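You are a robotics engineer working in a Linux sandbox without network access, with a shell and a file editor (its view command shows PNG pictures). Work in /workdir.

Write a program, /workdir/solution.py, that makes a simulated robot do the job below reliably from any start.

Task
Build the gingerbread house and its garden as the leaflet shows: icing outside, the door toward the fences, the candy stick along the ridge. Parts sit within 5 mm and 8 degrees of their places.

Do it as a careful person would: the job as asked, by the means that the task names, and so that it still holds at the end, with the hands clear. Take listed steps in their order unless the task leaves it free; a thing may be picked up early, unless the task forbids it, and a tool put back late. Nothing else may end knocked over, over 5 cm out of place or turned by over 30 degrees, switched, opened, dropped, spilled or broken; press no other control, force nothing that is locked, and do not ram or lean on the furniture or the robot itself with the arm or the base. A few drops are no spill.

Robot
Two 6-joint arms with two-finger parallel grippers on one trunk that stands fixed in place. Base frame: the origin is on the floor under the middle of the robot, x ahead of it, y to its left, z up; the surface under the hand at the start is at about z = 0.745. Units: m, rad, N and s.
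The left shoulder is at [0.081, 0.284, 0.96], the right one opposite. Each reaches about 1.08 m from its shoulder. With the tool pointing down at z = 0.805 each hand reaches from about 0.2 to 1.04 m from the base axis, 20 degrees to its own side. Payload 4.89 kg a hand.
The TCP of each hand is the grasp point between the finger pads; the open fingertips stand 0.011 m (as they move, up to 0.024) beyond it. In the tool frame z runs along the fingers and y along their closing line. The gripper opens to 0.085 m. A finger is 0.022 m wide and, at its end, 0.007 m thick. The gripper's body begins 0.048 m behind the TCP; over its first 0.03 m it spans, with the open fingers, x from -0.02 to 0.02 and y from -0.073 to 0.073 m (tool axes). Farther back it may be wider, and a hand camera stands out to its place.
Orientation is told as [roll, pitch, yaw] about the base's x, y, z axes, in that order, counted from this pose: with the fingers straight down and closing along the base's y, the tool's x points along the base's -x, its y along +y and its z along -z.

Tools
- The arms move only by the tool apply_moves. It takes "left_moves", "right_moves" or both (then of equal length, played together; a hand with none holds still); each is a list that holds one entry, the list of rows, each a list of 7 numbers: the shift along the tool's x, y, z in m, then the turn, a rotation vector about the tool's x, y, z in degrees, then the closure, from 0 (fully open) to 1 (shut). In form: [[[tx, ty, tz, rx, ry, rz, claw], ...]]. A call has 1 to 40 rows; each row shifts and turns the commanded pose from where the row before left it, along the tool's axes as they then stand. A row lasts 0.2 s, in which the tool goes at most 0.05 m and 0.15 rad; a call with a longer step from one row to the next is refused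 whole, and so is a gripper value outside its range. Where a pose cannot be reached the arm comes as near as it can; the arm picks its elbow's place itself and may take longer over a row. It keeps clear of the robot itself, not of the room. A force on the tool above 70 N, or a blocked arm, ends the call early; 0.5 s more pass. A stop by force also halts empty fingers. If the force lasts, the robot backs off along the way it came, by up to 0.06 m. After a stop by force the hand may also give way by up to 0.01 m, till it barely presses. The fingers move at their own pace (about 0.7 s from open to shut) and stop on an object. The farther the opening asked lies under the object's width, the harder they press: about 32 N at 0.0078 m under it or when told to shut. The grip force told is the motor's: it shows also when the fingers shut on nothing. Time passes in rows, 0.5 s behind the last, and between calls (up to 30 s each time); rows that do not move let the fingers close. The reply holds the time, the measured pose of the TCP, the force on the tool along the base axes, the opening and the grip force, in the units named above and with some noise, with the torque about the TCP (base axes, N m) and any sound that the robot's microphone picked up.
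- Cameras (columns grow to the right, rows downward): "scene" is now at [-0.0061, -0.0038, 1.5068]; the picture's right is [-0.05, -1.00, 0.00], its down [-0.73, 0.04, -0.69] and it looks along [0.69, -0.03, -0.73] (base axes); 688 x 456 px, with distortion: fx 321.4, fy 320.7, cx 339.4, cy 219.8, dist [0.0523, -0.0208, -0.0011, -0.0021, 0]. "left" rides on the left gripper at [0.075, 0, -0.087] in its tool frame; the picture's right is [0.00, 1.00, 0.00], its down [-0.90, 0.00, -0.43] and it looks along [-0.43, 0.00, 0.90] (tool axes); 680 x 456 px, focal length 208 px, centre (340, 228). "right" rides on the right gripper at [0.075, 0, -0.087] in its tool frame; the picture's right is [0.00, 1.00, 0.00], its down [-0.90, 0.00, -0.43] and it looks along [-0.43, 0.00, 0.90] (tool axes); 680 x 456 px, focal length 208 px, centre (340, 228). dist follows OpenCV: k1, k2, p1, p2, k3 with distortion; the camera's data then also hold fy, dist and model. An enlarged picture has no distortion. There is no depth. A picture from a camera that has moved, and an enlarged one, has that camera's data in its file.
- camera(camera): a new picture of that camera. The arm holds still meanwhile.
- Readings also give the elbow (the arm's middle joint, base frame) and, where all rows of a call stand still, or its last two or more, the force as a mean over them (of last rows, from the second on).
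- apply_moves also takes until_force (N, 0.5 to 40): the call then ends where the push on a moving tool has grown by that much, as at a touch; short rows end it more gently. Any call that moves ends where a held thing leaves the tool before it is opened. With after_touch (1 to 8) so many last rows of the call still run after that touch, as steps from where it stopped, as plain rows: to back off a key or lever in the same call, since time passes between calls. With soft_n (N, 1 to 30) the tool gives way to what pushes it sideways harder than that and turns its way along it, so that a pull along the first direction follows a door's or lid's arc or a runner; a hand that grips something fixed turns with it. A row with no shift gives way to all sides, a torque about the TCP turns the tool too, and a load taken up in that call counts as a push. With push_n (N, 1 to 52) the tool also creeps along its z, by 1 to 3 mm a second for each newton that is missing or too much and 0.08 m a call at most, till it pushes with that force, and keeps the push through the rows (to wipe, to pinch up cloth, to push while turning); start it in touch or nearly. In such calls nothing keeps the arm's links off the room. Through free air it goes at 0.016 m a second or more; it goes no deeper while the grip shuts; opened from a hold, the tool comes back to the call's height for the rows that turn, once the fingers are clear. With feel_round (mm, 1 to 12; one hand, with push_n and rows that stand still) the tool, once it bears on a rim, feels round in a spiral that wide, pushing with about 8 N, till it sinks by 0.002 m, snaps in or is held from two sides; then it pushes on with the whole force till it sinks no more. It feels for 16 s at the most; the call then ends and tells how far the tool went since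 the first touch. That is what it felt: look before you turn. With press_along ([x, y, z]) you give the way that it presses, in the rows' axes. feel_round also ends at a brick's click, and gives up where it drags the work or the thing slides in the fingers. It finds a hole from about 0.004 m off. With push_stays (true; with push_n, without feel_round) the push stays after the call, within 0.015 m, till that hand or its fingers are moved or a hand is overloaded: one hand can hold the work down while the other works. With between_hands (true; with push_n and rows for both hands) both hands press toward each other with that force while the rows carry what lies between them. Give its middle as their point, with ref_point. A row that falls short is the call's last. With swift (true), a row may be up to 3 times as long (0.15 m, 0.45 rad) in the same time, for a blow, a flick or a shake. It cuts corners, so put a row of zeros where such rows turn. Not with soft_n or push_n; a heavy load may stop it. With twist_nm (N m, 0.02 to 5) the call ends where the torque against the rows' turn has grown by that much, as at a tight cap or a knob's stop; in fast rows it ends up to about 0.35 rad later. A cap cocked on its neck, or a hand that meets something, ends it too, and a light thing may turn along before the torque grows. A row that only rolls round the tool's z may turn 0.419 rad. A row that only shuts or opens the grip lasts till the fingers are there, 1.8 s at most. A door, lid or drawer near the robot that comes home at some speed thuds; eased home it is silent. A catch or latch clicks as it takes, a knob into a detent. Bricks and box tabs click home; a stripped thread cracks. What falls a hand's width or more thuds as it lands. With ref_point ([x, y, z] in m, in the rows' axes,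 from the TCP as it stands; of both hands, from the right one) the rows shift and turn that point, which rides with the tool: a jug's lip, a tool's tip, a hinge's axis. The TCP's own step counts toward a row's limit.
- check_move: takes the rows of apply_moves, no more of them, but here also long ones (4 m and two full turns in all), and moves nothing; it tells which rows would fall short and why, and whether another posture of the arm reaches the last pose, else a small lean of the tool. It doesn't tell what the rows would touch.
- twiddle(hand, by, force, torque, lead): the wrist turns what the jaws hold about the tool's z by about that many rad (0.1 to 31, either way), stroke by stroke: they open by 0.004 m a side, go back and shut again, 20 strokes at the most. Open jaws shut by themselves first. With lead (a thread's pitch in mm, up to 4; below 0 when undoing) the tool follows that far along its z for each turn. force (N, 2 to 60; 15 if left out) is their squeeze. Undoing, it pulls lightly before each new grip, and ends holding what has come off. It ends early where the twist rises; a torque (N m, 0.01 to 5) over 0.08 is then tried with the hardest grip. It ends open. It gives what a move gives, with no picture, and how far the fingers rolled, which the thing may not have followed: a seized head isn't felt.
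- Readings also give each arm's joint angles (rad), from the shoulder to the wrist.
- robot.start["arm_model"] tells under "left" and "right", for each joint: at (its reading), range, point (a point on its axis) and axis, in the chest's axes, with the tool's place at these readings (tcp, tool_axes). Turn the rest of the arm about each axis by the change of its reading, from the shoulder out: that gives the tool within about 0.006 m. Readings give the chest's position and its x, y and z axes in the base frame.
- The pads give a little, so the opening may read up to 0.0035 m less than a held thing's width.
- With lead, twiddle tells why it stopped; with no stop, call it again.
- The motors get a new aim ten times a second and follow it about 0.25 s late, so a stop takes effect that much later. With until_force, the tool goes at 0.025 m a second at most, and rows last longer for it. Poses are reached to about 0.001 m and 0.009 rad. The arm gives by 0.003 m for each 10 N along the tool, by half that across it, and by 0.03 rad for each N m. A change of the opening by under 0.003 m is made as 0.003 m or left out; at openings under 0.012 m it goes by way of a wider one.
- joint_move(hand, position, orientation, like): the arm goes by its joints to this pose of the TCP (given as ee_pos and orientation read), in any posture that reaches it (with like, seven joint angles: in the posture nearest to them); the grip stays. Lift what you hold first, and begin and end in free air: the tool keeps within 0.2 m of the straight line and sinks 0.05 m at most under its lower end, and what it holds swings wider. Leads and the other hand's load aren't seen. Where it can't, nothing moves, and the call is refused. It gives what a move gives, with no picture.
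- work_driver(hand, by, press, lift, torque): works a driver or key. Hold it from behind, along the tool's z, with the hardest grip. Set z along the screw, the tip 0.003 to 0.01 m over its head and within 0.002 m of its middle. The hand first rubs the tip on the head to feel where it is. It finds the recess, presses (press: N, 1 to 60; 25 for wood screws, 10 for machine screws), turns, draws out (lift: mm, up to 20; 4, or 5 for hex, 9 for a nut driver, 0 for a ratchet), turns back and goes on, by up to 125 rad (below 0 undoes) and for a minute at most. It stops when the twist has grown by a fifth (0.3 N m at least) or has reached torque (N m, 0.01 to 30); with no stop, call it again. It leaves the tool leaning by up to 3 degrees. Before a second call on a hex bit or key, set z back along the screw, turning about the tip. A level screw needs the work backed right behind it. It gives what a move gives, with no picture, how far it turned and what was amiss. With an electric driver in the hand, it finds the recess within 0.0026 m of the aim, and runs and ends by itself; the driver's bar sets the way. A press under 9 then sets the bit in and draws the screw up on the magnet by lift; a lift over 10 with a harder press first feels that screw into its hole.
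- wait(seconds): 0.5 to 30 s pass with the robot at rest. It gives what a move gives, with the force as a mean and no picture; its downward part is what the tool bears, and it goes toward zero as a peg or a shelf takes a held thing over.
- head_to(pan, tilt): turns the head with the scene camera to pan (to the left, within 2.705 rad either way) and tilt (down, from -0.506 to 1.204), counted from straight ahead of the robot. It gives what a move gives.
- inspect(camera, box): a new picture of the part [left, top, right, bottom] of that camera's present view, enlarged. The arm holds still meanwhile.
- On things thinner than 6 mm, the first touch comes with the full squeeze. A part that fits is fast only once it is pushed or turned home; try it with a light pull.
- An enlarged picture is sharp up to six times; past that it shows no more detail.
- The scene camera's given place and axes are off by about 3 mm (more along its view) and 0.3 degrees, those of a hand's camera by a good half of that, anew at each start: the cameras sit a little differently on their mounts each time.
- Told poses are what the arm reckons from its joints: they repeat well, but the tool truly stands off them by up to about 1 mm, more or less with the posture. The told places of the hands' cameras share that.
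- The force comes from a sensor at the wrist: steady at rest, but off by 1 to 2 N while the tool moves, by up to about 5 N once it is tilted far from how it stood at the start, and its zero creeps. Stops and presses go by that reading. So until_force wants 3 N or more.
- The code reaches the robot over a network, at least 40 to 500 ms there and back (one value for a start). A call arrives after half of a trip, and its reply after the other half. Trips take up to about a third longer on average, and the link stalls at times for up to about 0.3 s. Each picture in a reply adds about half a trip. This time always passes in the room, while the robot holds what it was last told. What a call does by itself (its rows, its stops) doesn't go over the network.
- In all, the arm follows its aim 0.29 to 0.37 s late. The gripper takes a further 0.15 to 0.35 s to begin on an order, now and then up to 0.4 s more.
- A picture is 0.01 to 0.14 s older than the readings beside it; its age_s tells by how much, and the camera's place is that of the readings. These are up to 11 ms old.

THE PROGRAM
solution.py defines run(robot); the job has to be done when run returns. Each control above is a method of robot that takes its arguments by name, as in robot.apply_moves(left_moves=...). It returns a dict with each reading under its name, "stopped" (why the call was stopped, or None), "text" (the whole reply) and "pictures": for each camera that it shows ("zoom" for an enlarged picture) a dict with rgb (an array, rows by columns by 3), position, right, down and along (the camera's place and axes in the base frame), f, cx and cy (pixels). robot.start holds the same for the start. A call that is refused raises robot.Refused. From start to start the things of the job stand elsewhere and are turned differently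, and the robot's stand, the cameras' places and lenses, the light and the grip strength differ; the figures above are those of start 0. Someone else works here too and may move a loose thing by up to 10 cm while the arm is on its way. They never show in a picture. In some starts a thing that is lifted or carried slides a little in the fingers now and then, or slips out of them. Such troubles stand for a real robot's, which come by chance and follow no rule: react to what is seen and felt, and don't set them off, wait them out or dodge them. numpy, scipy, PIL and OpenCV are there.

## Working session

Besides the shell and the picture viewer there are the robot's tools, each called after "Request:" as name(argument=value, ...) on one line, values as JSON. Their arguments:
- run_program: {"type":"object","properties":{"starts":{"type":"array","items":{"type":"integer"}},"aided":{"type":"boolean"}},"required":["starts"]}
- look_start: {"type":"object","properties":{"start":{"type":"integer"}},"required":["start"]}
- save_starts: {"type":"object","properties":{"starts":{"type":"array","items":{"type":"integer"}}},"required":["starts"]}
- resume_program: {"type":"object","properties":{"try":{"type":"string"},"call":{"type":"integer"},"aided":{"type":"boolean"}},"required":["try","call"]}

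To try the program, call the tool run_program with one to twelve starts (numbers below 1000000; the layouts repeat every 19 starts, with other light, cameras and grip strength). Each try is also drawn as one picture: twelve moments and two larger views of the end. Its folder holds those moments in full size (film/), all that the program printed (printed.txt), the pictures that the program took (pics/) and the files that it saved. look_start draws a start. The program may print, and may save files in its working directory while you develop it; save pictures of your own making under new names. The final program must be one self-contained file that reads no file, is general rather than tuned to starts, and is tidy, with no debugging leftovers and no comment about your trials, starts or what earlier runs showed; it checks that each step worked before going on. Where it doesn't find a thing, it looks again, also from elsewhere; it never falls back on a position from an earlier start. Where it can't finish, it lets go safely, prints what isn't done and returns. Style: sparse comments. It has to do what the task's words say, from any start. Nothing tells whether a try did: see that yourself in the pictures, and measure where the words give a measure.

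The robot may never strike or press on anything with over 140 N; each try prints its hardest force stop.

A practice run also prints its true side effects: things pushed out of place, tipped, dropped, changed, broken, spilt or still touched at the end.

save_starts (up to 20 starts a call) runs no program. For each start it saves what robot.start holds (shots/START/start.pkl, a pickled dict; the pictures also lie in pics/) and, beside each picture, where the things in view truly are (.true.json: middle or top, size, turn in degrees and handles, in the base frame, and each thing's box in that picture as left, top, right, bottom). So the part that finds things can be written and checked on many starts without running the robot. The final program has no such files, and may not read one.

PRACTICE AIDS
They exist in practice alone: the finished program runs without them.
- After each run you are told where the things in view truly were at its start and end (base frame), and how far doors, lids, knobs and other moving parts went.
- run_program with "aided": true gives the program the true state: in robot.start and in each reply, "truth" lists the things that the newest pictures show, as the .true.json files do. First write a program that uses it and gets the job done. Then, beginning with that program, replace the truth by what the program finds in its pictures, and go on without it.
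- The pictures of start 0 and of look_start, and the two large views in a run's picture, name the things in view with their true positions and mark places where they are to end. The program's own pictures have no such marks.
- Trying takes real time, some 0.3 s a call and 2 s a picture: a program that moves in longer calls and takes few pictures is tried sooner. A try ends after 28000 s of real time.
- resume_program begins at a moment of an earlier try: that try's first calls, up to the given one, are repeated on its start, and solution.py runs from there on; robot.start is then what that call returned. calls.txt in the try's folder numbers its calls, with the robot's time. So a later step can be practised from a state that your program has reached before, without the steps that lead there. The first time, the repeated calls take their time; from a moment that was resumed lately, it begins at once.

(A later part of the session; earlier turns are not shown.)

```bash
cd /workdir; ls; ls dev dev/src; wc -l dev/src/*.py; cat dev/mk.sh
```

```text
dev
pics
runs
shots
solution.py
start0
v
dev:
boards.pkl
devlib.py
ed.py
ex3.py
ex4.py
ex5.py
ex6.py
ex7.py
ex_lib.py
exbase.py
geo.py
lg.sh
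mk.sh
mont.py
replay.py
src
src_015
t.py
t10.py
t11.py
t12.py
t13.py
t14.py
t2.py
t3.py
t4.py
t5.py
t6.py
t7.py
t8.py
t9.py
world0.pkl
world1.pkl
world10.pkl
world11.pkl
world2.pkl
world3.pkl
world4.pkl
world5.pkl
world6.pkl
world7.pkl
world8.pkl
world9.pkl

dev/src:
a_math.py
b_shapes.py
c_vision.py
d_arm.py
e_world.py
f_plan.py
g_build.py
   74 dev/src/a_math.py
  221 dev/src/b_shapes.py
  311 dev/src/c_vision.py
  135 dev/src/d_arm.py
  272 dev/src/e_world.py
  239 dev/src/f_plan.py
  336 dev/src/g_build.py
 1588 total
cd /workdir; cat dev/src/*.py dev/devlib.py $1 > solution.py; python3 -c "import solution"
```

```bash
cd /workdir; cat dev/src/a_math.py dev/src/b_shapes.py
```

```text
"""Builds the gingerbread house and its garden in the order of the leaflet."""
from copy import copy
from functools import cached_property, lru_cache

import cv2
import numpy as np
from numpy.linalg import inv
from scipy.ndimage import maximum_filter1d
from scipy.spatial import Delaunay
from scipy.spatial.transform import Rotation

MM = 1e-3
DEG = np.pi / 180
X, Y, Z = np.eye(3)
DOWN = np.diag([-1.0, 1.0, -1.0, 1.0])


# ---------------------------------------------------------------- poses

def frame(R=np.eye(3), p=(0, 0, 0)):
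    T = np.eye(4)
    T[:3, :3], T[:3, 3] = R, p
    return T


def shift(x, y=None, z=None):
    return frame(p=x if y is None else (x, y, z))


def turn(axis, angle=1.0):
    return frame(Rotation.from_rotvec(np.asarray(axis, float) * angle).as_matrix())


def carry(T, points):
    return points @ T[:3, :3].T + T[:3, 3]


def to_pose(twist):
    return shift(twist[:3]) @ turn(twist[3:])


def to_twist(T):
    return np.r_[T[:3, 3], Rotation.from_matrix(T[:3, :3]).as_rotvec()]


def gap(A, B):
    """Distance and angle between two poses."""
    d = to_twist(inv(A) @ B)
    return np.linalg.norm(d[:3]), np.linalg.norm(d[3:])


def unit(v):
    return v / (np.linalg.norm(v, axis=-1, keepdims=True) + 1e-12)


def wrap(angle):
    return (angle + np.pi) % (2 * np.pi) - np.pi


def yaw_of(T):
    return np.arctan2(T[1, 0], T[0, 0])


def swing(a, b):
    """Rotation vector of the shortest turn from direction a to direction b."""
    axis = np.cross(a, b)
    return unit(axis) * np.arctan2(np.linalg.norm(axis), a @ b)


def line(A, B, step, angle_step=0.14):
    """Poses along the straight way from A (left out) to B."""
    d = to_twist(inv(A) @ B)
    n = int(np.ceil(max(np.linalg.norm(d[:3]) / step, np.linalg.norm(d[3:]) / angle_step, 1e-6)))
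    return [A @ to_pose(d * k / n) for k in range(1, n + 1)]


# ---------------------------------------------------------------- the kit (sizes in mm)

def at(x, y, z=0, yaw=0):
    return shift(x * MM, y * MM, z * MM) @ turn(Z, yaw * DEG)


def normal_of(face):
    return unit(np.cross(face - face[0], np.roll(face, -1, 0) - face[0]).sum(0))


def prism(outline, y0, y1):
    """Faces of an anticlockwise outline in x and z, drawn out along y."""
    front, back = (np.array([(x, y, z) for x, z in outline]) * MM for y in (y0, y1))
    rim = [np.array([front[i], front[i - 1], back[i - 1], back[i]]) for i in range(len(front))]
    return [front, back[::-1]] + rim


def block(x0, x1, y0, y1, z0, z1):
    return prism([(x0, z0), (x1, z0), (x1, z1), (x0, z1)], y0, y1)


def box(x0, x1, y0, y1, z0, z1):
    """Pose and half sizes."""
    return at((x0 + x1) / 2, (y0 + y1) / 2, (z0 + z1) / 2), np.array([x1 - x0, y1 - y0, z1 - z0]) * MM / 2


def box_gap(points, boxes):
    """The least distance from the points to the boxes."""
    gaps = [np.linalg.norm(np.maximum(abs(carry(inv(place), points)) - half, 0), axis=1).min(initial=1)
            for place, half in boxes]
    return min(gaps)


def lathe(profile, place=np.eye(4), n=20):
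    """Faces of a profile of (radius, z), listed upward, turned about z."""
    a = np.arange(n) * 2 * np.pi / n
    rings = [carry(place, np.c_[r * np.cos(a), r * np.sin(a), np.full(n, z)] * MM) for r, z in profile]
    walls = [np.array([lo[i - 1], lo[i], hi[i], hi[i - 1]])
             for lo, hi in zip(rings, rings[1:]) for i in range(n)]
    return [rings[0][::-1], rings[-1]] + walls


def mirrored(half):
    return half + [(-x, z) for x, z in half[::-1] if x]


def triangles(face):
    if len(face) == 4:
        return face[[[0, 1, 2], [0, 2, 3]]]
    flat = np.delete(face, np.argmax(abs(normal_of(face))), 1).astype(np.float32) / MM
    keep = [t for t in Delaunay(flat).simplices
            if cv2.pointPolygonTest(flat, tuple(map(float, flat[t].mean(0))), False) > 0]
    return face[np.array(keep)]


def outline_marks(x0, x1, y0, y1, z, inward, colour):
    """Edges of a level rectangle whose inside (inward = 1) or outside (-1) has the colour."""
    c = np.array([(x0, y0, z), (x1, y0, z), (x1, y1, z), (x0, y1, z)]) * MM
    return [(c[i - 1], c[i], Z, Z, inward * np.cross(Z, unit(c[i] - c[i - 1])), TONES[colour], (1, 0, 0))
            for i in range(4)]


class Shape:
    """Triangles that hide, edges that are fitted to pictures, and points on the surface."""

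    def __init__(self, pieces, marks=(), fillet=0.0):
        edges, tris = list(marks), []
        for faces, colour in pieces:
            seen = {}
            for face in faces:
                n = normal_of(face)
                tris += [(t, n, colour or "") for t in triangles(face)]
                for a, b in zip(face, np.roll(face, -1, 0)):
                    key = frozenset((tuple(a.round(6)), tuple(b.round(6))))
                    if key in seen and colour:
                        m = seen[key]
                        radius = fillet if np.cross(n, m) @ unit(b - a) > 0.3 else 0.0
                        edges.append((a, b, n, m, -(n + m), TONES[colour], (0, n @ m < 0.75, radius)))
                    seen[key] = n
        self.tris, self.facing, self.colours = (np.array(column) for column in zip(*tris))
        self.edges = np.array(edges, float).reshape(-1, 7, 3)
        self.corners = np.unique(self.tris.reshape(-1, 3).round(6), axis=0)
        self.middle = (self.corners.min(0) + self.corners.max(0)) / 2
        self.half = self.corners.max(0) - self.middle
        self.radius = np.linalg.norm(self.corners - self.middle, axis=1).max()

    @cached_property
    def surface(self):
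        """Points about 2.5 mm apart, and the triangle of each."""
        found = []
        for a, b, c in self.tris:
            n = int(max(np.linalg.norm([a - b, b - c, c - a], axis=1)) / (2 * MM)) + 1
            u, v = np.array(np.triu_indices(n + 1))[:, :, None] / n
            found.append(a + u * (b - a) + (1 - v) * (c - a))
        owner = np.repeat(np.arange(len(found)), [len(points) for points in found])
        found = np.vstack(found)
        keep = np.unique((found / (2.5 * MM)).round() @ (1, 1e3, 1e6), return_index=True)[1]
        return found[keep], owner[keep]


def boxy(boxes, marks=(), colour=None):
    shape = Shape([([carry(place, face) for face in block(*np.outer(half / MM, (-1, 1)).ravel())], colour)
                   for place, half in boxes], marks)
    shape.boxes = boxes
    return shape


# Directions in (r, g, b) in which each colour stands out from what is around it.
TONES = {"brown": (0.35, 0, -1), "white": (0, 0, 1), "tan": (1, 0, 0), "red": (0.6, -1, 0), "green": (-1, 1, -0.3)}

TABLE, FLOOR = 0.745, 0.751
THICK, BOARD_TOP = 7 * MM, 10 * MM
HEAD_AT, HEAD_RADIUS = 46 * MM, 10.5 * MM
HEAD = [(4.2, -11.5), (7.6, -10), (9.6, -7.8), (10.5, -5)]
HEAD = [(r, 46 + z) for r, z in [(1, -12)] + HEAD + [(r, -z) for r, z in HEAD[::-1]] + [(1, 12)]]
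GUMDROP = [(8, 7), (7.7, 14), (7.1, 18.5), (6, 20.4), (4.5, 21)]
MAN_HEAD = [(10.5 * np.cos(a), 56.5 + 10.5 * np.sin(a)) for a in np.arange(-54, 90, 18) * DEG]
OUTLINES = {
    "gable": [(45, 0), (45, 45.4), (51.7, 38.7), (64.5, 51.5), (59.5, 56.5), (53, 50), (0, 103)],
    "side": [(39, 0), (39, 55)],
    "tree": [(10, 0), (10, 17.5), (25.5, 17.5), (14, 37.5), (20.5, 37.5), (10, 55.5), (14.3, 55.5), (0, 77.7)],
    "man": [(14, 0), (14, 18), (9, 34), (21, 36), (23, 41), (21, 45), (5.5, 46)] + MAN_HEAD + [(0, 67)],
    "fence": [(30, 0), (30, 30), (22.5, 37), (15, 30), (7.5, 37), (0, 30)],
}
SHAPES = {kind: Shape([(prism(mirrored(half), -3.35, 3.35), "brown")], fillet=0.5 * MM)
          for kind, half in OUTLINES.items()}
SHAPES["roof"] = Shape([(block(-36.5, 36.5, -65, 65, 0, 7), "brown")]
                       + [(lathe(GUMDROP, shift(0, y * MM, 0), 14), colour)
                          for y, colour in ((-42, "red"), (0, "green"), (42, "red"))], fillet=0.7 * MM)
SHAPES["candy"] = Shape([(lathe([(6, -55), (6, 55)], turn(X, np.pi / 2)), "white")])
SHAPES["lollipop"] = Shape([(lathe([(2.5, 0), (2.5, 35)]), "white"), (lathe(HEAD), "red")])


def roof_place(side):
    return at(0, 36.5, 101, 90 - 90 * side) @ turn(Y, 45 * DEG) @ at(38, 0)


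# The leaflet's steps: kind, marking, place on the base. Icing is on a part's -y face, and
# the base's -y side is the one with the fences. All boards have z = 0 at FLOOR.
STEPS = [
    [("gable", "door", at(0, -12.5, -2)), ("gable", "window", at(0, 82.5, -2, 180))],
    [("side", "windows", at(41.5, 35, -2, 90)), ("side", "windows", at(-41.5, 35, -2, -90))],
    [("roof", None, roof_place(1)), ("roof", None, roof_place(-1))],
    [("candy", None, at(0, 35, 107.5))],
    [("tree", None, at(96, 35, -2)), ("tree", None, at(-96, 35, -2))],
    [("man", None, at(42, -50, -2)), ("lollipop", None, at(105, -50, -2)), ("lollipop", None, at(-105, -50, -2))],
    [("fence", None, at(62, -87, -2)), ("fence", None, at(-62, -87, -2))],
]
SLOTS = {
    "base": [(kind, place) for step in STEPS for kind, _, place in step],
    "rack": [("gable", at(-50, 100)), ("gable", at(-50, 35)), ("side", at(-50, -30)), ("side", at(-50, -95)),
             ("tree", at(85, 100)), ("tree", at(85, 35)), ("man", at(85, -30)),
             ("lollipop", at(40, -95)), ("lollipop", at(100, -95))],
    "tray": [("fence", at(-60, -90)), ("fence", at(45, -90)), ("candy", at(103, 45, 14))],
}
RAILS = {"rack": [(-109.5, 118, y - 12, y + 12) for y in (-95, -30, 35, 100)], "tray": [(-110, 95, -102, -78)]}


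def slot_marks(slots, colour, play):
    marks = []
    for kind, place in slots:
        if kind in OUTLINES or kind == "lollipop":
            half = np.add((OUTLINES[kind][0][0], 3.5), play) if kind in OUTLINES else (2.85, 2.85)
            w, d = abs(place[:2, :2] @ half)
            x, y = place[:2, 3] / MM
            marks += outline_marks(x - w, x + w, y - d, y + d, 10, -1, colour)
    return marks


def tray_shape(name, extras):
    rails, slots = RAILS[name], SLOTS[name]
    rims = [(-130, 130, -135, -131), (-130, 130, 131, 135), (-130, -126, -131, 131), (126, 130, -131, 131)]
    boxes = [(-130, 130, -135, 135, -6, 0)] + [(*r, 0, 3) for r in rims] + [(*r, 0, 10) for r in rails] + extras
    marks = outline_marks(-126.1, 126.1, -131.5, 131.5, 3, -1, "tan") + slot_marks(slots, "tan", (1.1, 0.7))
    for rail in rails:
        marks += outline_marks(*rail, 10, 1, "tan")
    return boxy([box(*sides) for sides in boxes], marks)


SHAPES["base"] = boxy([box(-126.4, 126.4, -101.3, 101.3, 0, 10), box(-130, 130, -105, 105, -6, 0)],
                      outline_marks(-126.3, 126.3, -101.3, 101.3, 10, 1, "white")
                      + slot_marks(SLOTS["base"], "white", (0.6, 0.35)))
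SHAPES["rack"] = tray_shape("rack", [])
SHAPES["tray"] = tray_shape("tray", [(x, x + 6, y - 5, y + 5, 0, 14) for x in (90.5, 109.5) for y in (4, 86)])
SHAPES["leaflet"] = boxy([(at(0, 0, -6) @ turn(X, 60 * DEG) @ at(0, 148.5), np.array([210, 148.5, 1]) * MM)], (), "white")


# ---------------------------------------------------------------- the gripper (tool axes)

def fingertip(width):
    """How far the fingertips stand beyond the TCP at an opening."""
    return np.sqrt(0.057 ** 2 - (width / 2 - 0.0058) ** 2) - 0.0327


def gripper_boxes(width):
    """Poses and half sizes of the boxes that make up the gripper, its camera last."""
    h, tip = width / 2 / MM, fingertip(width) / MM
    bars = [((h + 3.75, tip), (h + 3.75, tip - 38), 7.5, 11),
            ((h + 10, tip - 6.5), (h + 10, tip - 46), 6, 7.5),
            ((h + 5, tip - 48), (h + 29.5, tip - 49), 13, 13.5),
            ((h + 9, tip - 37), (13, -83), 13, 19.5),
            ((h + 24, tip - 48), (58 + 0.15 * h, -66 - 0.55 * h), 13, 13.5),
            ((25, -92), (62, -68 - 0.5 * h), 20, 12),
            ((15, -49), (15, -105), 50, 19),
            ((18, -102), (18, -200), 40, 38)]
    boxes = []
    for a, b, thickness, half_x in bars:
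        a, b = np.array([0, *a]) * MM, np.array([0, *b]) * MM
        along = unit(b - a)
        place = frame(np.c_[X, np.cross(along, X), along], (a + b) / 2)
        half = np.array([half_x * MM, thickness / 2 * MM, np.linalg.norm(b - a) / 2])
        boxes += [(place, half), (turn(Z, np.pi) @ place, half)]
    return boxes + [(shift(0.055, 0, -0.116), np.array([0.025, 0.008, 0.011])),
                    (shift(0.081, 0, -0.0996) @ turn(Y, -25.5 * DEG), np.array([0.016, 0.016, 0.0135]))]


@lru_cache
def gripper_shape(width, with_camera=True):
    return boxy(gripper_boxes(width)[:None if with_camera else -2])
```

```bash
cd /workdir; cat dev/src/c_vision.py dev/src/d_arm.py
```

```text
# ---------------------------------------------------------------- fitting shapes to pictures

def slack(mm, deg):
    """Expected error of a pose: along and about its three axes."""
    return np.r_[np.broadcast_to(mm, 3) * MM, np.broadcast_to(deg, 3) * DEG]


class View:
    """One picture, with the parts of the robot that stood in its way."""

    def __init__(self, picture, camera):
        axes = np.array([picture["right"], picture["down"], picture["along"]]).T
        self.told = frame(Rotation.from_matrix(axes).as_matrix(), picture["position"])
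        self.camera, self.pose, self.error = camera, self.told @ camera.pose, slack(0.25, 0.04)
        self.f, self.centre = picture["f"], np.array([picture["cx"], picture["cy"]]) - 0.5
        self.rgb = cv2.GaussianBlur(np.asarray(picture["rgb"], np.float32) / camera.cast, (0, 0), 0.8)
        self.size = np.array(self.rgb.shape[1::-1])
        self.hands, self.balls = [], np.zeros((0, 4))

    def project(self, points):
        q = carry(inv(self.pose), points)
        return self.centre + self.f * q[..., :2] / np.maximum(q[..., 2:], 1e-3)

    def rays(self, uv):
        uv = np.asarray(uv, float)
        return unit(np.append((uv - self.centre) / self.f, np.ones_like(uv[..., :1]), -1)) @ self.pose[:3, :3].T

    def at_height(self, uv, z):
        d, eye = self.rays(uv), self.pose[:3, 3]
        return eye + d * (z - eye[2]) / np.minimum(d[..., 2:], -1e-3)

    def shows(self, uv, margin=2):
        return ((uv > margin) & (uv < self.size - 1 - margin)).all(-1)

    def colours(self, uv):
        grid = np.asarray(uv, np.float32).reshape(len(uv), -1, 2)
        found = cv2.remap(self.rgb, grid, None, cv2.INTER_LINEAR, borderMode=cv2.BORDER_REPLICATE)
        return found.reshape(*uv.shape[:-1], 3)

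    def sees(self, points, blockers):
        eye = self.pose[:3, 3]
        seen = self.shows(self.project(points), 3) & ((points - eye) @ self.pose[:3, 2] > 0.02)
        off_line = np.cross(unit(points - eye)[:, None], self.balls[:, :3] - eye)
        seen &= (np.linalg.norm(off_line, axis=2) > self.balls[:, 3]).all(1)
        seen[seen] = ~hidden(eye, points[seen], [*blockers, *self.hands])
        return seen


def has_colour(rgb, colour):
    r, g, b = np.moveaxis(np.log(rgb + 4), -1, 0)
    rg, gb = r - g, g - b
    if colour == "red":
        return (rg > 0.62) & (gb < 0.28)
    if colour == "green":
        return (rg < -0.22) & (gb > 0.18)
    if colour == "brown":
        return (rg > 0.33) & (rg < 0.9) & (gb > 0.3) & (rg + gb > 0.76)
    if colour == "blue":
        return (rg + gb < 0) & (rg > -0.3)
    return (abs(rg) < 0.17) & (abs(gb) < 0.19) & (g > np.log(70))


class Body:
    """A shape at a pose, with the error that the pose may have about a pivot in its own frame."""

    def __init__(self, shape, pose, error=slack(0, 0), pivot=None):
        self.shape, self.pose, self.error = shape, pose, error
        self.pivot = np.eye(4) if pivot is None else pivot
        self.score, self.count, self.spread = 0.0, 0, error

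    @property
    def middle(self):
        return carry(self.pose, self.shape.middle)

    @property
    def corners(self):
        return carry(self.pose, self.shape.corners)


def hidden(eye, points, bodies):
    out = np.zeros(len(points), bool)
    rays = points - eye
    ranges = np.linalg.norm(rays, axis=1)
    for body in bodies:
        middle = body.middle - eye
        near = np.flatnonzero(~out & (np.linalg.norm(np.cross(rays, middle), axis=1) < body.shape.radius * ranges))
        if len(near):
            tris = carry(body.pose, body.shape.tris) - eye
            tris = tris[np.einsum("ij,ij->i", body.shape.facing @ body.pose[:3, :3].T, tris[:, 0]) < -1e-5]
            tris = tris[abs(np.linalg.det(tris)) > 1e-14]
            w = np.einsum("nk,tkj->jnt", rays[near], np.linalg.inv(tris), optimize=True)
            out[near] = ((w.min(0) >= 0) & (w.sum(0) > 1 + 0.8 * MM / ranges[near, None])).any(1)
    return out


def edge_samples(view, body, blockers, spacing):
    """Points on the body's edges that the view shows, their normals in the picture, and tones."""
    eye = carry(inv(body.pose), view.pose[:3, 3])
    a, b, n1, n2, inward, tone, flags = body.shape.edges.transpose(1, 0, 2)
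    sight = unit(eye - (a + b) / 2)
    f1, f2 = (n1 * sight).sum(1), (n2 * sight).sum(1)
    outline = f1 * f2 < 0
    crease = (np.minimum(f1, f2) > 0.12) & (flags[:, :2].any(1))
    ends = np.stack([carry(body.pose, a), carry(body.pose, b)])
    length = np.linalg.norm(np.diff(view.project(ends), axis=0)[0], axis=1)
    ahead = (carry(inv(view.pose), ends)[..., 2] > 0.02).all(0)
    count = np.where((outline | crease) & ahead & (length > 2.5), np.clip(length / spacing, 1, 80).round(), 0)
    e = np.repeat(np.arange(len(a)), count.astype(int))
    t = (np.arange(len(e)) - np.searchsorted(e, e) + 0.5) / count[e]
    local = a[e] + t[:, None] * (b - a)[e]
    keep = view.sees(carry(body.pose, local), blockers)
    e, local = e[keep], local[keep]

    # A rounded edge shows where the line of sight grazes it, or at the middle of its rounding.
    out = unit(n1 + n2)[e]
    graze = unit(np.cross((b - a)[e], eye - local))
    graze *= np.sign((graze * out).sum(1))[:, None]
    depth = 1 / np.maximum((out * n1[e]).sum(1), 0.7)
    local = local + flags[e, 2:] * (np.where(outline[e, None], graze, out) - out * depth[:, None])

    uv = view.project(carry(body.pose, local))
    along = unit(view.project(carry(body.pose, local + 1e-4 * unit(b - a)[e])) - uv)
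    normal = np.c_[-along[:, 1], along[:, 0]]
    side = view.project(carry(body.pose, local + 1e-4 * unit(inward[e]))) - uv
    normal *= np.where((normal * side).sum(1) < 0, -1, 1)[:, None]
    return carry(body.pose, local), uv, normal, tone[e] * (outline[e] | (flags[e, 0] > 0))[:, None]


def edge_strength(view, uv, normal, tone, reach):
    """How strongly the picture changes across each sample's edge, from -reach to reach pixels."""
    steps = np.arange(-reach - 1, reach + 2)[None, :, None]
    along = np.c_[normal[:, 1], -normal[:, 0]][:, None]
    lanes = [view.colours(uv[:, None] + steps * normal[:, None] + k * along) for k in (-1.5, 0, 1.5)]
    profile = sum(lanes) / 3
    change = (profile[:, 2:] - profile[:, :-2]) / 2
    strength = np.linalg.norm(change, axis=2)
    strength -= 0.7 * np.linalg.norm(lanes[2] - lanes[0], axis=2)[:, 1:-1] / 3
    agree = (unit(change) * unit(tone)[:, None]).sum(2)
    strength *= np.where(tone.any(1)[:, None], np.clip(0.4 + 3 * agree, 0, 1), 1)
    return np.maximum(strength, 0)


def edge_peaks(strength):
    """Offsets and weights (0 to 1) of the local maxima; the weight is 0 where there is none."""
    lo, mid, hi = strength[:, :-2], strength[:, 1:-1], strength[:, 2:]
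    curve = np.minimum(lo - 2 * mid + hi, -1e-6)
    offset = np.arange(mid.shape[1]) - mid.shape[1] // 2 + np.clip((lo - hi) / (2 * curve), -0.5, 0.5)
    return offset, ((mid >= lo) & (mid > hi)) * np.clip((mid - 1.5) / (mid + 6), 0, 1)


def pixel_rates(view, points, normal, pivot):
    """Pixels along the normals per unit twist of the points about the pivot."""
    q = carry(inv(view.pose), points)
    g = np.c_[normal, -(normal * q[:, :2]).sum(1) / q[:, 2]] * (view.f / q[:, 2:])
    g = g @ view.pose[:3, :3].T @ pivot[:3, :3]
    return np.c_[g, np.cross(carry(inv(pivot), points), g)]


def moved(pose, pivot, twist):
    return pivot @ to_pose(twist) @ inv(pivot) @ pose


def search(views, body, blockers):
    """The twist within the body's error at which its edges meet the pictures' edges best."""
    tables = []
    for view in views:
        points, uv, normal, tone = edge_samples(view, body, [body, *blockers], 7)
        if len(uv) > 5:
            pick = np.linspace(0, len(uv) - 1, min(len(uv), 350)).astype(int)
            rates = pixel_rates(view, points[pick], normal[pick], body.pose @ body.pivot) * body.error
            span = np.percentile(np.linalg.norm(rates, axis=1), 80)
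            reach = int(np.clip(2.5 * span, 4, 90))
            weights = edge_peaks(edge_strength(view, uv[pick], normal[pick], tone[pick], reach + 1))[1]
            tables.append((rates, np.pad(weights, ((0, 0), (1, 1))), span))
    if not tables:
        return np.zeros(6)
    rng = np.random.default_rng(0)
    tries = rng.normal(size=(4000, 6))
    for scale in (0.3, 0.2, 0.12, 0.07, 0.04):
        score, total = 0, 0
        for rates, weights, span in tables:
            width = max(1, int(round(span * scale)))
            table = sum(maximum_filter1d(weights, 2 * w + 1, axis=1) for w in (width, width // 2))
            table[:, [0, -1]] = table.mean()
            index = np.clip((tries @ rates.T).round().astype(int) + table.shape[1] // 2, 0, table.shape[1] - 1)
            score = score + table[np.arange(len(table)), index].sum(1)
            total += len(table)
        best = tries[np.argsort(0.004 * (tries ** 2).sum(1) - score / total)[:60]]
        tries = np.vstack([best, np.repeat(best, 25, 0) + scale * rng.normal(size=(1500, 6))])
    return best[0] * body.error


def refine(views, bodies, blockers=(), cameras=(), first=(), widths=(2.5, 1.6, 1.0, 0.8)):
    """Moves the bodies, the views and the cameras' mounts, each within its error, till the edges agree."""
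    things = [*bodies, *cameras, *views]
    span = {thing: slice(6 * k, 6 * k + 6) for k, thing in enumerate(things)}
    starts = {thing: thing.pose for thing in things}
    pivots = {**starts, **{body: body.pose @ body.pivot for body in bodies}}
    error = np.concatenate([thing.error for thing in things]) + 1e-9
    x = np.r_[first, np.zeros(len(error) - len(first))]
    info = np.diag(error ** -2)

    def place():
        for thing in things:
            thing.pose = moved(starts[thing], pivots[thing], x[span[thing]])
        for view in views:
            if view.camera in cameras:
                view.pose = view.pose @ to_pose(x[span[view.camera]])

    for width in widths:
        place()
        rows = []
        for view in views:
            for k, body in enumerate(bodies):
                points, uv, normal, tone = edge_samples(view, body, [*bodies, *blockers], 5)
                if len(uv):
                    rates = np.zeros((len(uv), len(x)))
                    rates[:, span[body]] = pixel_rates(view, points, normal, pivots[body])
                    rates[:, span[view]] = -pixel_rates(view, points, normal, pivots[view])
                    if view.camera in cameras:
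                        rates[:, span[view.camera]] = rates[:, span[view]]
                    grain = np.hypot(0.8, 0.2 * MM * view.f / np.linalg.norm(points - view.pose[:3, 3], axis=1))
                    peaks = edge_peaks(edge_strength(view, uv, normal, tone, int(5 * width) + 2))
                    rows.append((rates, *peaks, grain, np.full(len(uv), k)))
        if not rows:
            break
        rates, offset, weight, grain, owner = (np.concatenate(column) for column in zip(*rows))
        step = np.zeros(len(x))
        for _ in range(8):
            miss = (offset - (rates @ step)[:, None]) / grain[:, None]
            match = weight * np.exp(-0.5 * (miss / width) ** 2)
            pick = np.arange(len(match)), match.argmax(1)
            w = match[pick] / (2 * grain) ** 2
            info = rates.T @ (rates * w[:, None]) + np.diag(error ** -2)
            pull = rates.T @ (w * offset[pick]) - x / error ** 2
            step = error * np.linalg.solve(info * np.outer(error, error), pull * error)
        x += step
        agree = (weight > 0.12) & (abs(miss) < 1.3)
        for k, body in enumerate(bodies):
            body.count = int((owner == k).sum())
            body.score = agree[owner == k].any(1).sum() / max(body.count, 8)
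    place()
    spread = error * np.sqrt(np.diag(np.linalg.inv(info * np.outer(error, error))))
    for body in bodies:
        body.spread = spread[span[body]]


def locate(views, body, blockers=()):
    """Fits one body, leaving the views where they are."""
    fixed = [copy(view) for view in views]
    for view in fixed:
        view.error = slack(0.1, 0.015)
    refine(fixed, [body], blockers, first=search(views, body, blockers))
    return body


def colour_match(views, body, blockers=()):
    """The share of the body's visible surface that has its colour, averaged over its colours."""
    local, owner = body.shape.surface
    pick = np.random.default_rng(0).permutation(len(local))[:900]
    points, owner = carry(body.pose, local[pick]), owner[pick]
    facing, colours = body.shape.facing[owner] @ body.pose[:3, :3].T, body.shape.colours[owner]
    telling = (colours != "brown") | (facing[:, 2] < 0.5)  # lit from above, gingerbread looks like the table
    hits = {}
    for view in views:
        seen = telling & ((facing * unit(view.pose[:3, 3] - points)).sum(1) > 0.25)
        seen[seen] = view.sees(points[seen], [body, *blockers])
        for colour in set(colours[seen]):
            rgb = view.colours(view.project(points[seen & (colours == colour)]))
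            hits.setdefault(colour, []).extend(has_colour(rgb, colour))
    shares = [np.mean(found) for found in hits.values() if len(found) > 3]
    return np.mean(shares) if shares else 0.0


class Camera:
    """Its pose is the correction from where the camera is told to be to where it is."""

    def __init__(self, robot, name, picture, arms):
        self.robot, self.name, self.arms = robot, name, arms
        self.arm = next((arm for arm in arms if arm.name == name), None)
        self.pose, self.cast = np.eye(4), np.ones(3, np.float32)
        self.error = slack((2, 2, 2.5), 0.2) if self.arm else slack((3, 3, 5), 0.3)
        self.whole = View(picture, self)
        self.mount = inv(self.arm.pose) @ self.whole.told if self.arm else None

    def balance(self, views, base):
        """Scales the colours so that the base's top is the same white for every camera."""
        top = carry(base.pose, np.mgrid[-0.11:0.11:0.01, -0.09:0.09:0.01, 0.01:0.011].reshape(3, -1).T)
        rgb = np.vstack([view.colours(view.project(top))[view.sees(top, [])] for view in views])
        cast = np.percentile(rgb, 65, axis=0).astype(np.float32) / 215
        self.cast = self.cast * cast
        for view in views:
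            view.rgb /= cast

    def look(self, points):
        """An enlarged picture that takes in the points."""
        if self.arm:
            self.whole.pose = self.arm.pose @ self.mount
        size = self.whole.size
        uv = np.clip(self.whole.project(points), 0, size)
        half = np.clip(max(np.ptp(uv, axis=0) / size) * 0.53, 1 / 12, 0.5) * size
        centre = np.clip((uv.min(0) + uv.max(0)) / 2, half, size - half)
        box = [int(round(side)) for side in (*(centre - half), *(centre + half))]
        picture = self.robot.inspect(camera=self.name, box=box)["pictures"]["zoom"]
        view = View(picture, self)
        view.hands = [Body(gripper_shape(round(arm.width / 0.004) * 0.004, arm is not self.arm), arm.pose)
                      for arm in self.arms]
        view.balls = np.vstack([view.balls] + [arm.balls(arm.pose) for arm in self.arms if not self.arm])
        return view


# ---------------------------------------------------------------- an arm

UPPER_ARM, FOREARM, WRIST_ASIDE, WRIST_LINK, HAND = 0.425, 0.392, 0.134, 0.1, 0.242
STRETCH, SPIN, OPEN = 0.811, 2.98, 0.085


class Trouble(Exception):
    """A step did not go as planned."""


class Arm:
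    """A posture is the wrist's place, then its pitch, its sideways bend and its spin."""

    def __init__(self, robot, name):
        self.robot, self.name = robot, name
        self.side = 1 if name == "left" else -1
        self.shoulder = np.array([0.06, 0.42 * self.side, 0.96])
        self.home = at(490, 440 * self.side, 1100, 26 * self.side) @ turn(X, -32 * DEG * self.side) @ DOWN
        self.read(robot.start)
        self.opening, self.load, self.grasp, self.hold = OPEN, None, None, None

    def read(self, reply):
        angles, position = reply[self.name + "_orientation"], reply[self.name + "_ee_pos"]
        self.pose = frame(Rotation.from_euler("xyz", angles).as_matrix(), position) @ DOWN
        self.width = reply[self.name + "_grip_width"]
        self.force, self.squeeze = np.array(reply[self.name + "_ft_force"]), reply[self.name + "_grip_force"]

    def axes(self, wrist):
        x, y, _ = wrist - self.shoulder
        pan = np.arctan2(y, x) + self.side * np.arcsin(min(WRIST_ASIDE / np.hypot(x, y), 1))
        return np.array([np.cos(pan), np.sin(pan), 0]), np.array([-np.sin(pan), np.cos(pan), 0])

    def posture(self, T):
        x, z = T[:3, 0], T[:3, 2]
        wrist = T[:3, 3] - HAND * z
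        out, across = self.axes(wrist)
        link = unit(np.cross(z, across))
        return np.r_[wrist, np.arctan2(-link[2], link @ out), np.arccos(np.clip(z @ across, -1, 1)),
                     np.arctan2(x @ np.cross(link, z), -x @ link)]

    def pose_of(self, q):
        out, across = self.axes(q[:3])
        link = np.cos(q[3]) * out - np.sin(q[3]) * Z
        z = np.cos(q[4]) * across + np.sin(q[4]) * np.cross(across, link)
        x = np.sin(q[5]) * np.cross(link, z) - np.cos(q[5]) * link
        return frame(np.c_[x, np.cross(z, x), z], q[:3] + HAND * z)

    def span(self, q):
        """From the shoulder to the forearm's end: outward and upward."""
        v = q[:3] - self.shoulder
        return np.array([v @ self.axes(q[:3])[0] - WRIST_LINK * np.cos(q[3]), v[2] + WRIST_LINK * np.sin(q[3])])

    def spare(self, T):
        """Reach to spare at a pose; negative where the arm cannot take it."""
        q = self.posture(T)
        span = self.span(q)
        if abs(q[5]) > SPIN or not 0.3 < q[4] < 2.8 or not -2.0 < q[3] < 1.1 or span[0] < 0.2:
            return -1.0
        return STRETCH - np.linalg.norm(span)

    def drawn_in(self, q, spare=0.002):
        """The posture, moved toward the shoulder as far as the reach asks."""
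        q = q.copy()
        for _ in range(3):
            out, up = self.span(q)
            excess = out - np.sqrt(max((STRETCH - spare) ** 2 - up ** 2, 0.1))
            q[:3] -= max(excess, 0) * unit((q[:3] - self.shoulder) * (1, 1, 0))
        return q

    def balls(self, T):
        """Centres and radii of balls that fill the arm from its elbow to its hand."""
        q = self.posture(T)
        out, across = self.axes(q[:3])
        inward, span = -self.side * across, self.span(q)
        reach = min(np.linalg.norm(span), STRETCH)
        lean = np.arctan2(*span) - np.arccos((UPPER_ARM ** 2 + reach ** 2 - FOREARM ** 2) / (2 * UPPER_ARM * reach))
        elbow = self.shoulder + UPPER_ARM * (np.sin(lean) * out + np.cos(lean) * Z)
        end = self.shoulder + span[0] * out + span[1] * Z
        knee = end + WRIST_ASIDE * inward
        link, z = unit(q[:3] - knee), T[:3, 2]
        links = [(elbow, end, 14), (end - 0.03 * inward, knee, 6), (knee - 0.03 * link, q[:3], 5),
                 (q[:3] - 0.03 * z, q[:3] + 0.08 * z, 5)]
        centres = np.vstack([np.linspace(a, b, count) for a, b, count in links])
        return np.c_[centres, np.full(len(centres), 0.05)]

    def follow(self, poses, **options):
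        """Plays the poses as rows; tells whether a stop ended them early."""
        claw = float(np.clip(1 - self.opening / OPEN, 0, 1))
        for k in range(0, len(poses), 40):
            way = [self.pose] + poses[k:k + 40]
            steps = [to_twist(inv(a) @ b) for a, b in zip(way, way[1:])]
            rows = [[*map(float, d[:3]), *map(float, d[3:] / DEG), claw] for d in steps]
            reply = self.robot.apply_moves(**{self.name + "_moves": [rows]}, **options)
            self.read(reply)
            log(self, reply, options)  # DEV
            if reply["stopped"]:
                return True
            distance, angle = gap(way[-1], self.pose)
            if any("out of reach" in key for key in reply) or distance > 0.012 or angle > 0.05:
                raise Trouble("the arm fell short")
        return False

    def go(self, T, step=0.04, **options):
        return self.follow(line(self.pose, T, step), **options)

    def lower(self, T, point, step, **options):
        """Brings a point of the tool over its place at pose T, and down to it; small turns would jolt it."""
        way = carry(T, point) - carry(self.pose, point)
        across = int(np.hypot(*way[:2]) / 0.004) + 1
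        n = max(int(abs(way[2]) / step) + 1, across)
        shares = [(min(k / across, 1), min(k / across, 1), k / n) for k in range(1, n + 1)]
        return self.follow([shift(way * share) @ self.pose for share in shares], **options)

    def rise(self, height, step=0.004):
        return self.go(self.pose_of(self.drawn_in(self.posture(raised(self.pose, height)), 0)), step)

    def turn_to(self, T, within=0.009):
        if gap(self.pose, T)[1] > within:
            self.go(T, 0.008, until_force=5)

    def grip(self, opening):
        self.opening = opening
        self.follow([self.pose])

    def sweep(self, postures):
        """Poses along straight lines between postures, short enough for rows."""
        poses = []
        for a, b in zip(postures, postures[1:]):
            fine = [self.pose_of(a + (b - a) * t) for t in np.linspace(0, 1, 7)]
            worst = np.max([gap(A, B) for A, B in zip(fine, fine[1:])], axis=0) * 6
            n = int(np.ceil(max(worst / (0.042, 0.13)) - 0.02))
            poses += [self.pose_of(a + (b - a) * k / n) for k in range(1, n + 1)]
        return poses
```

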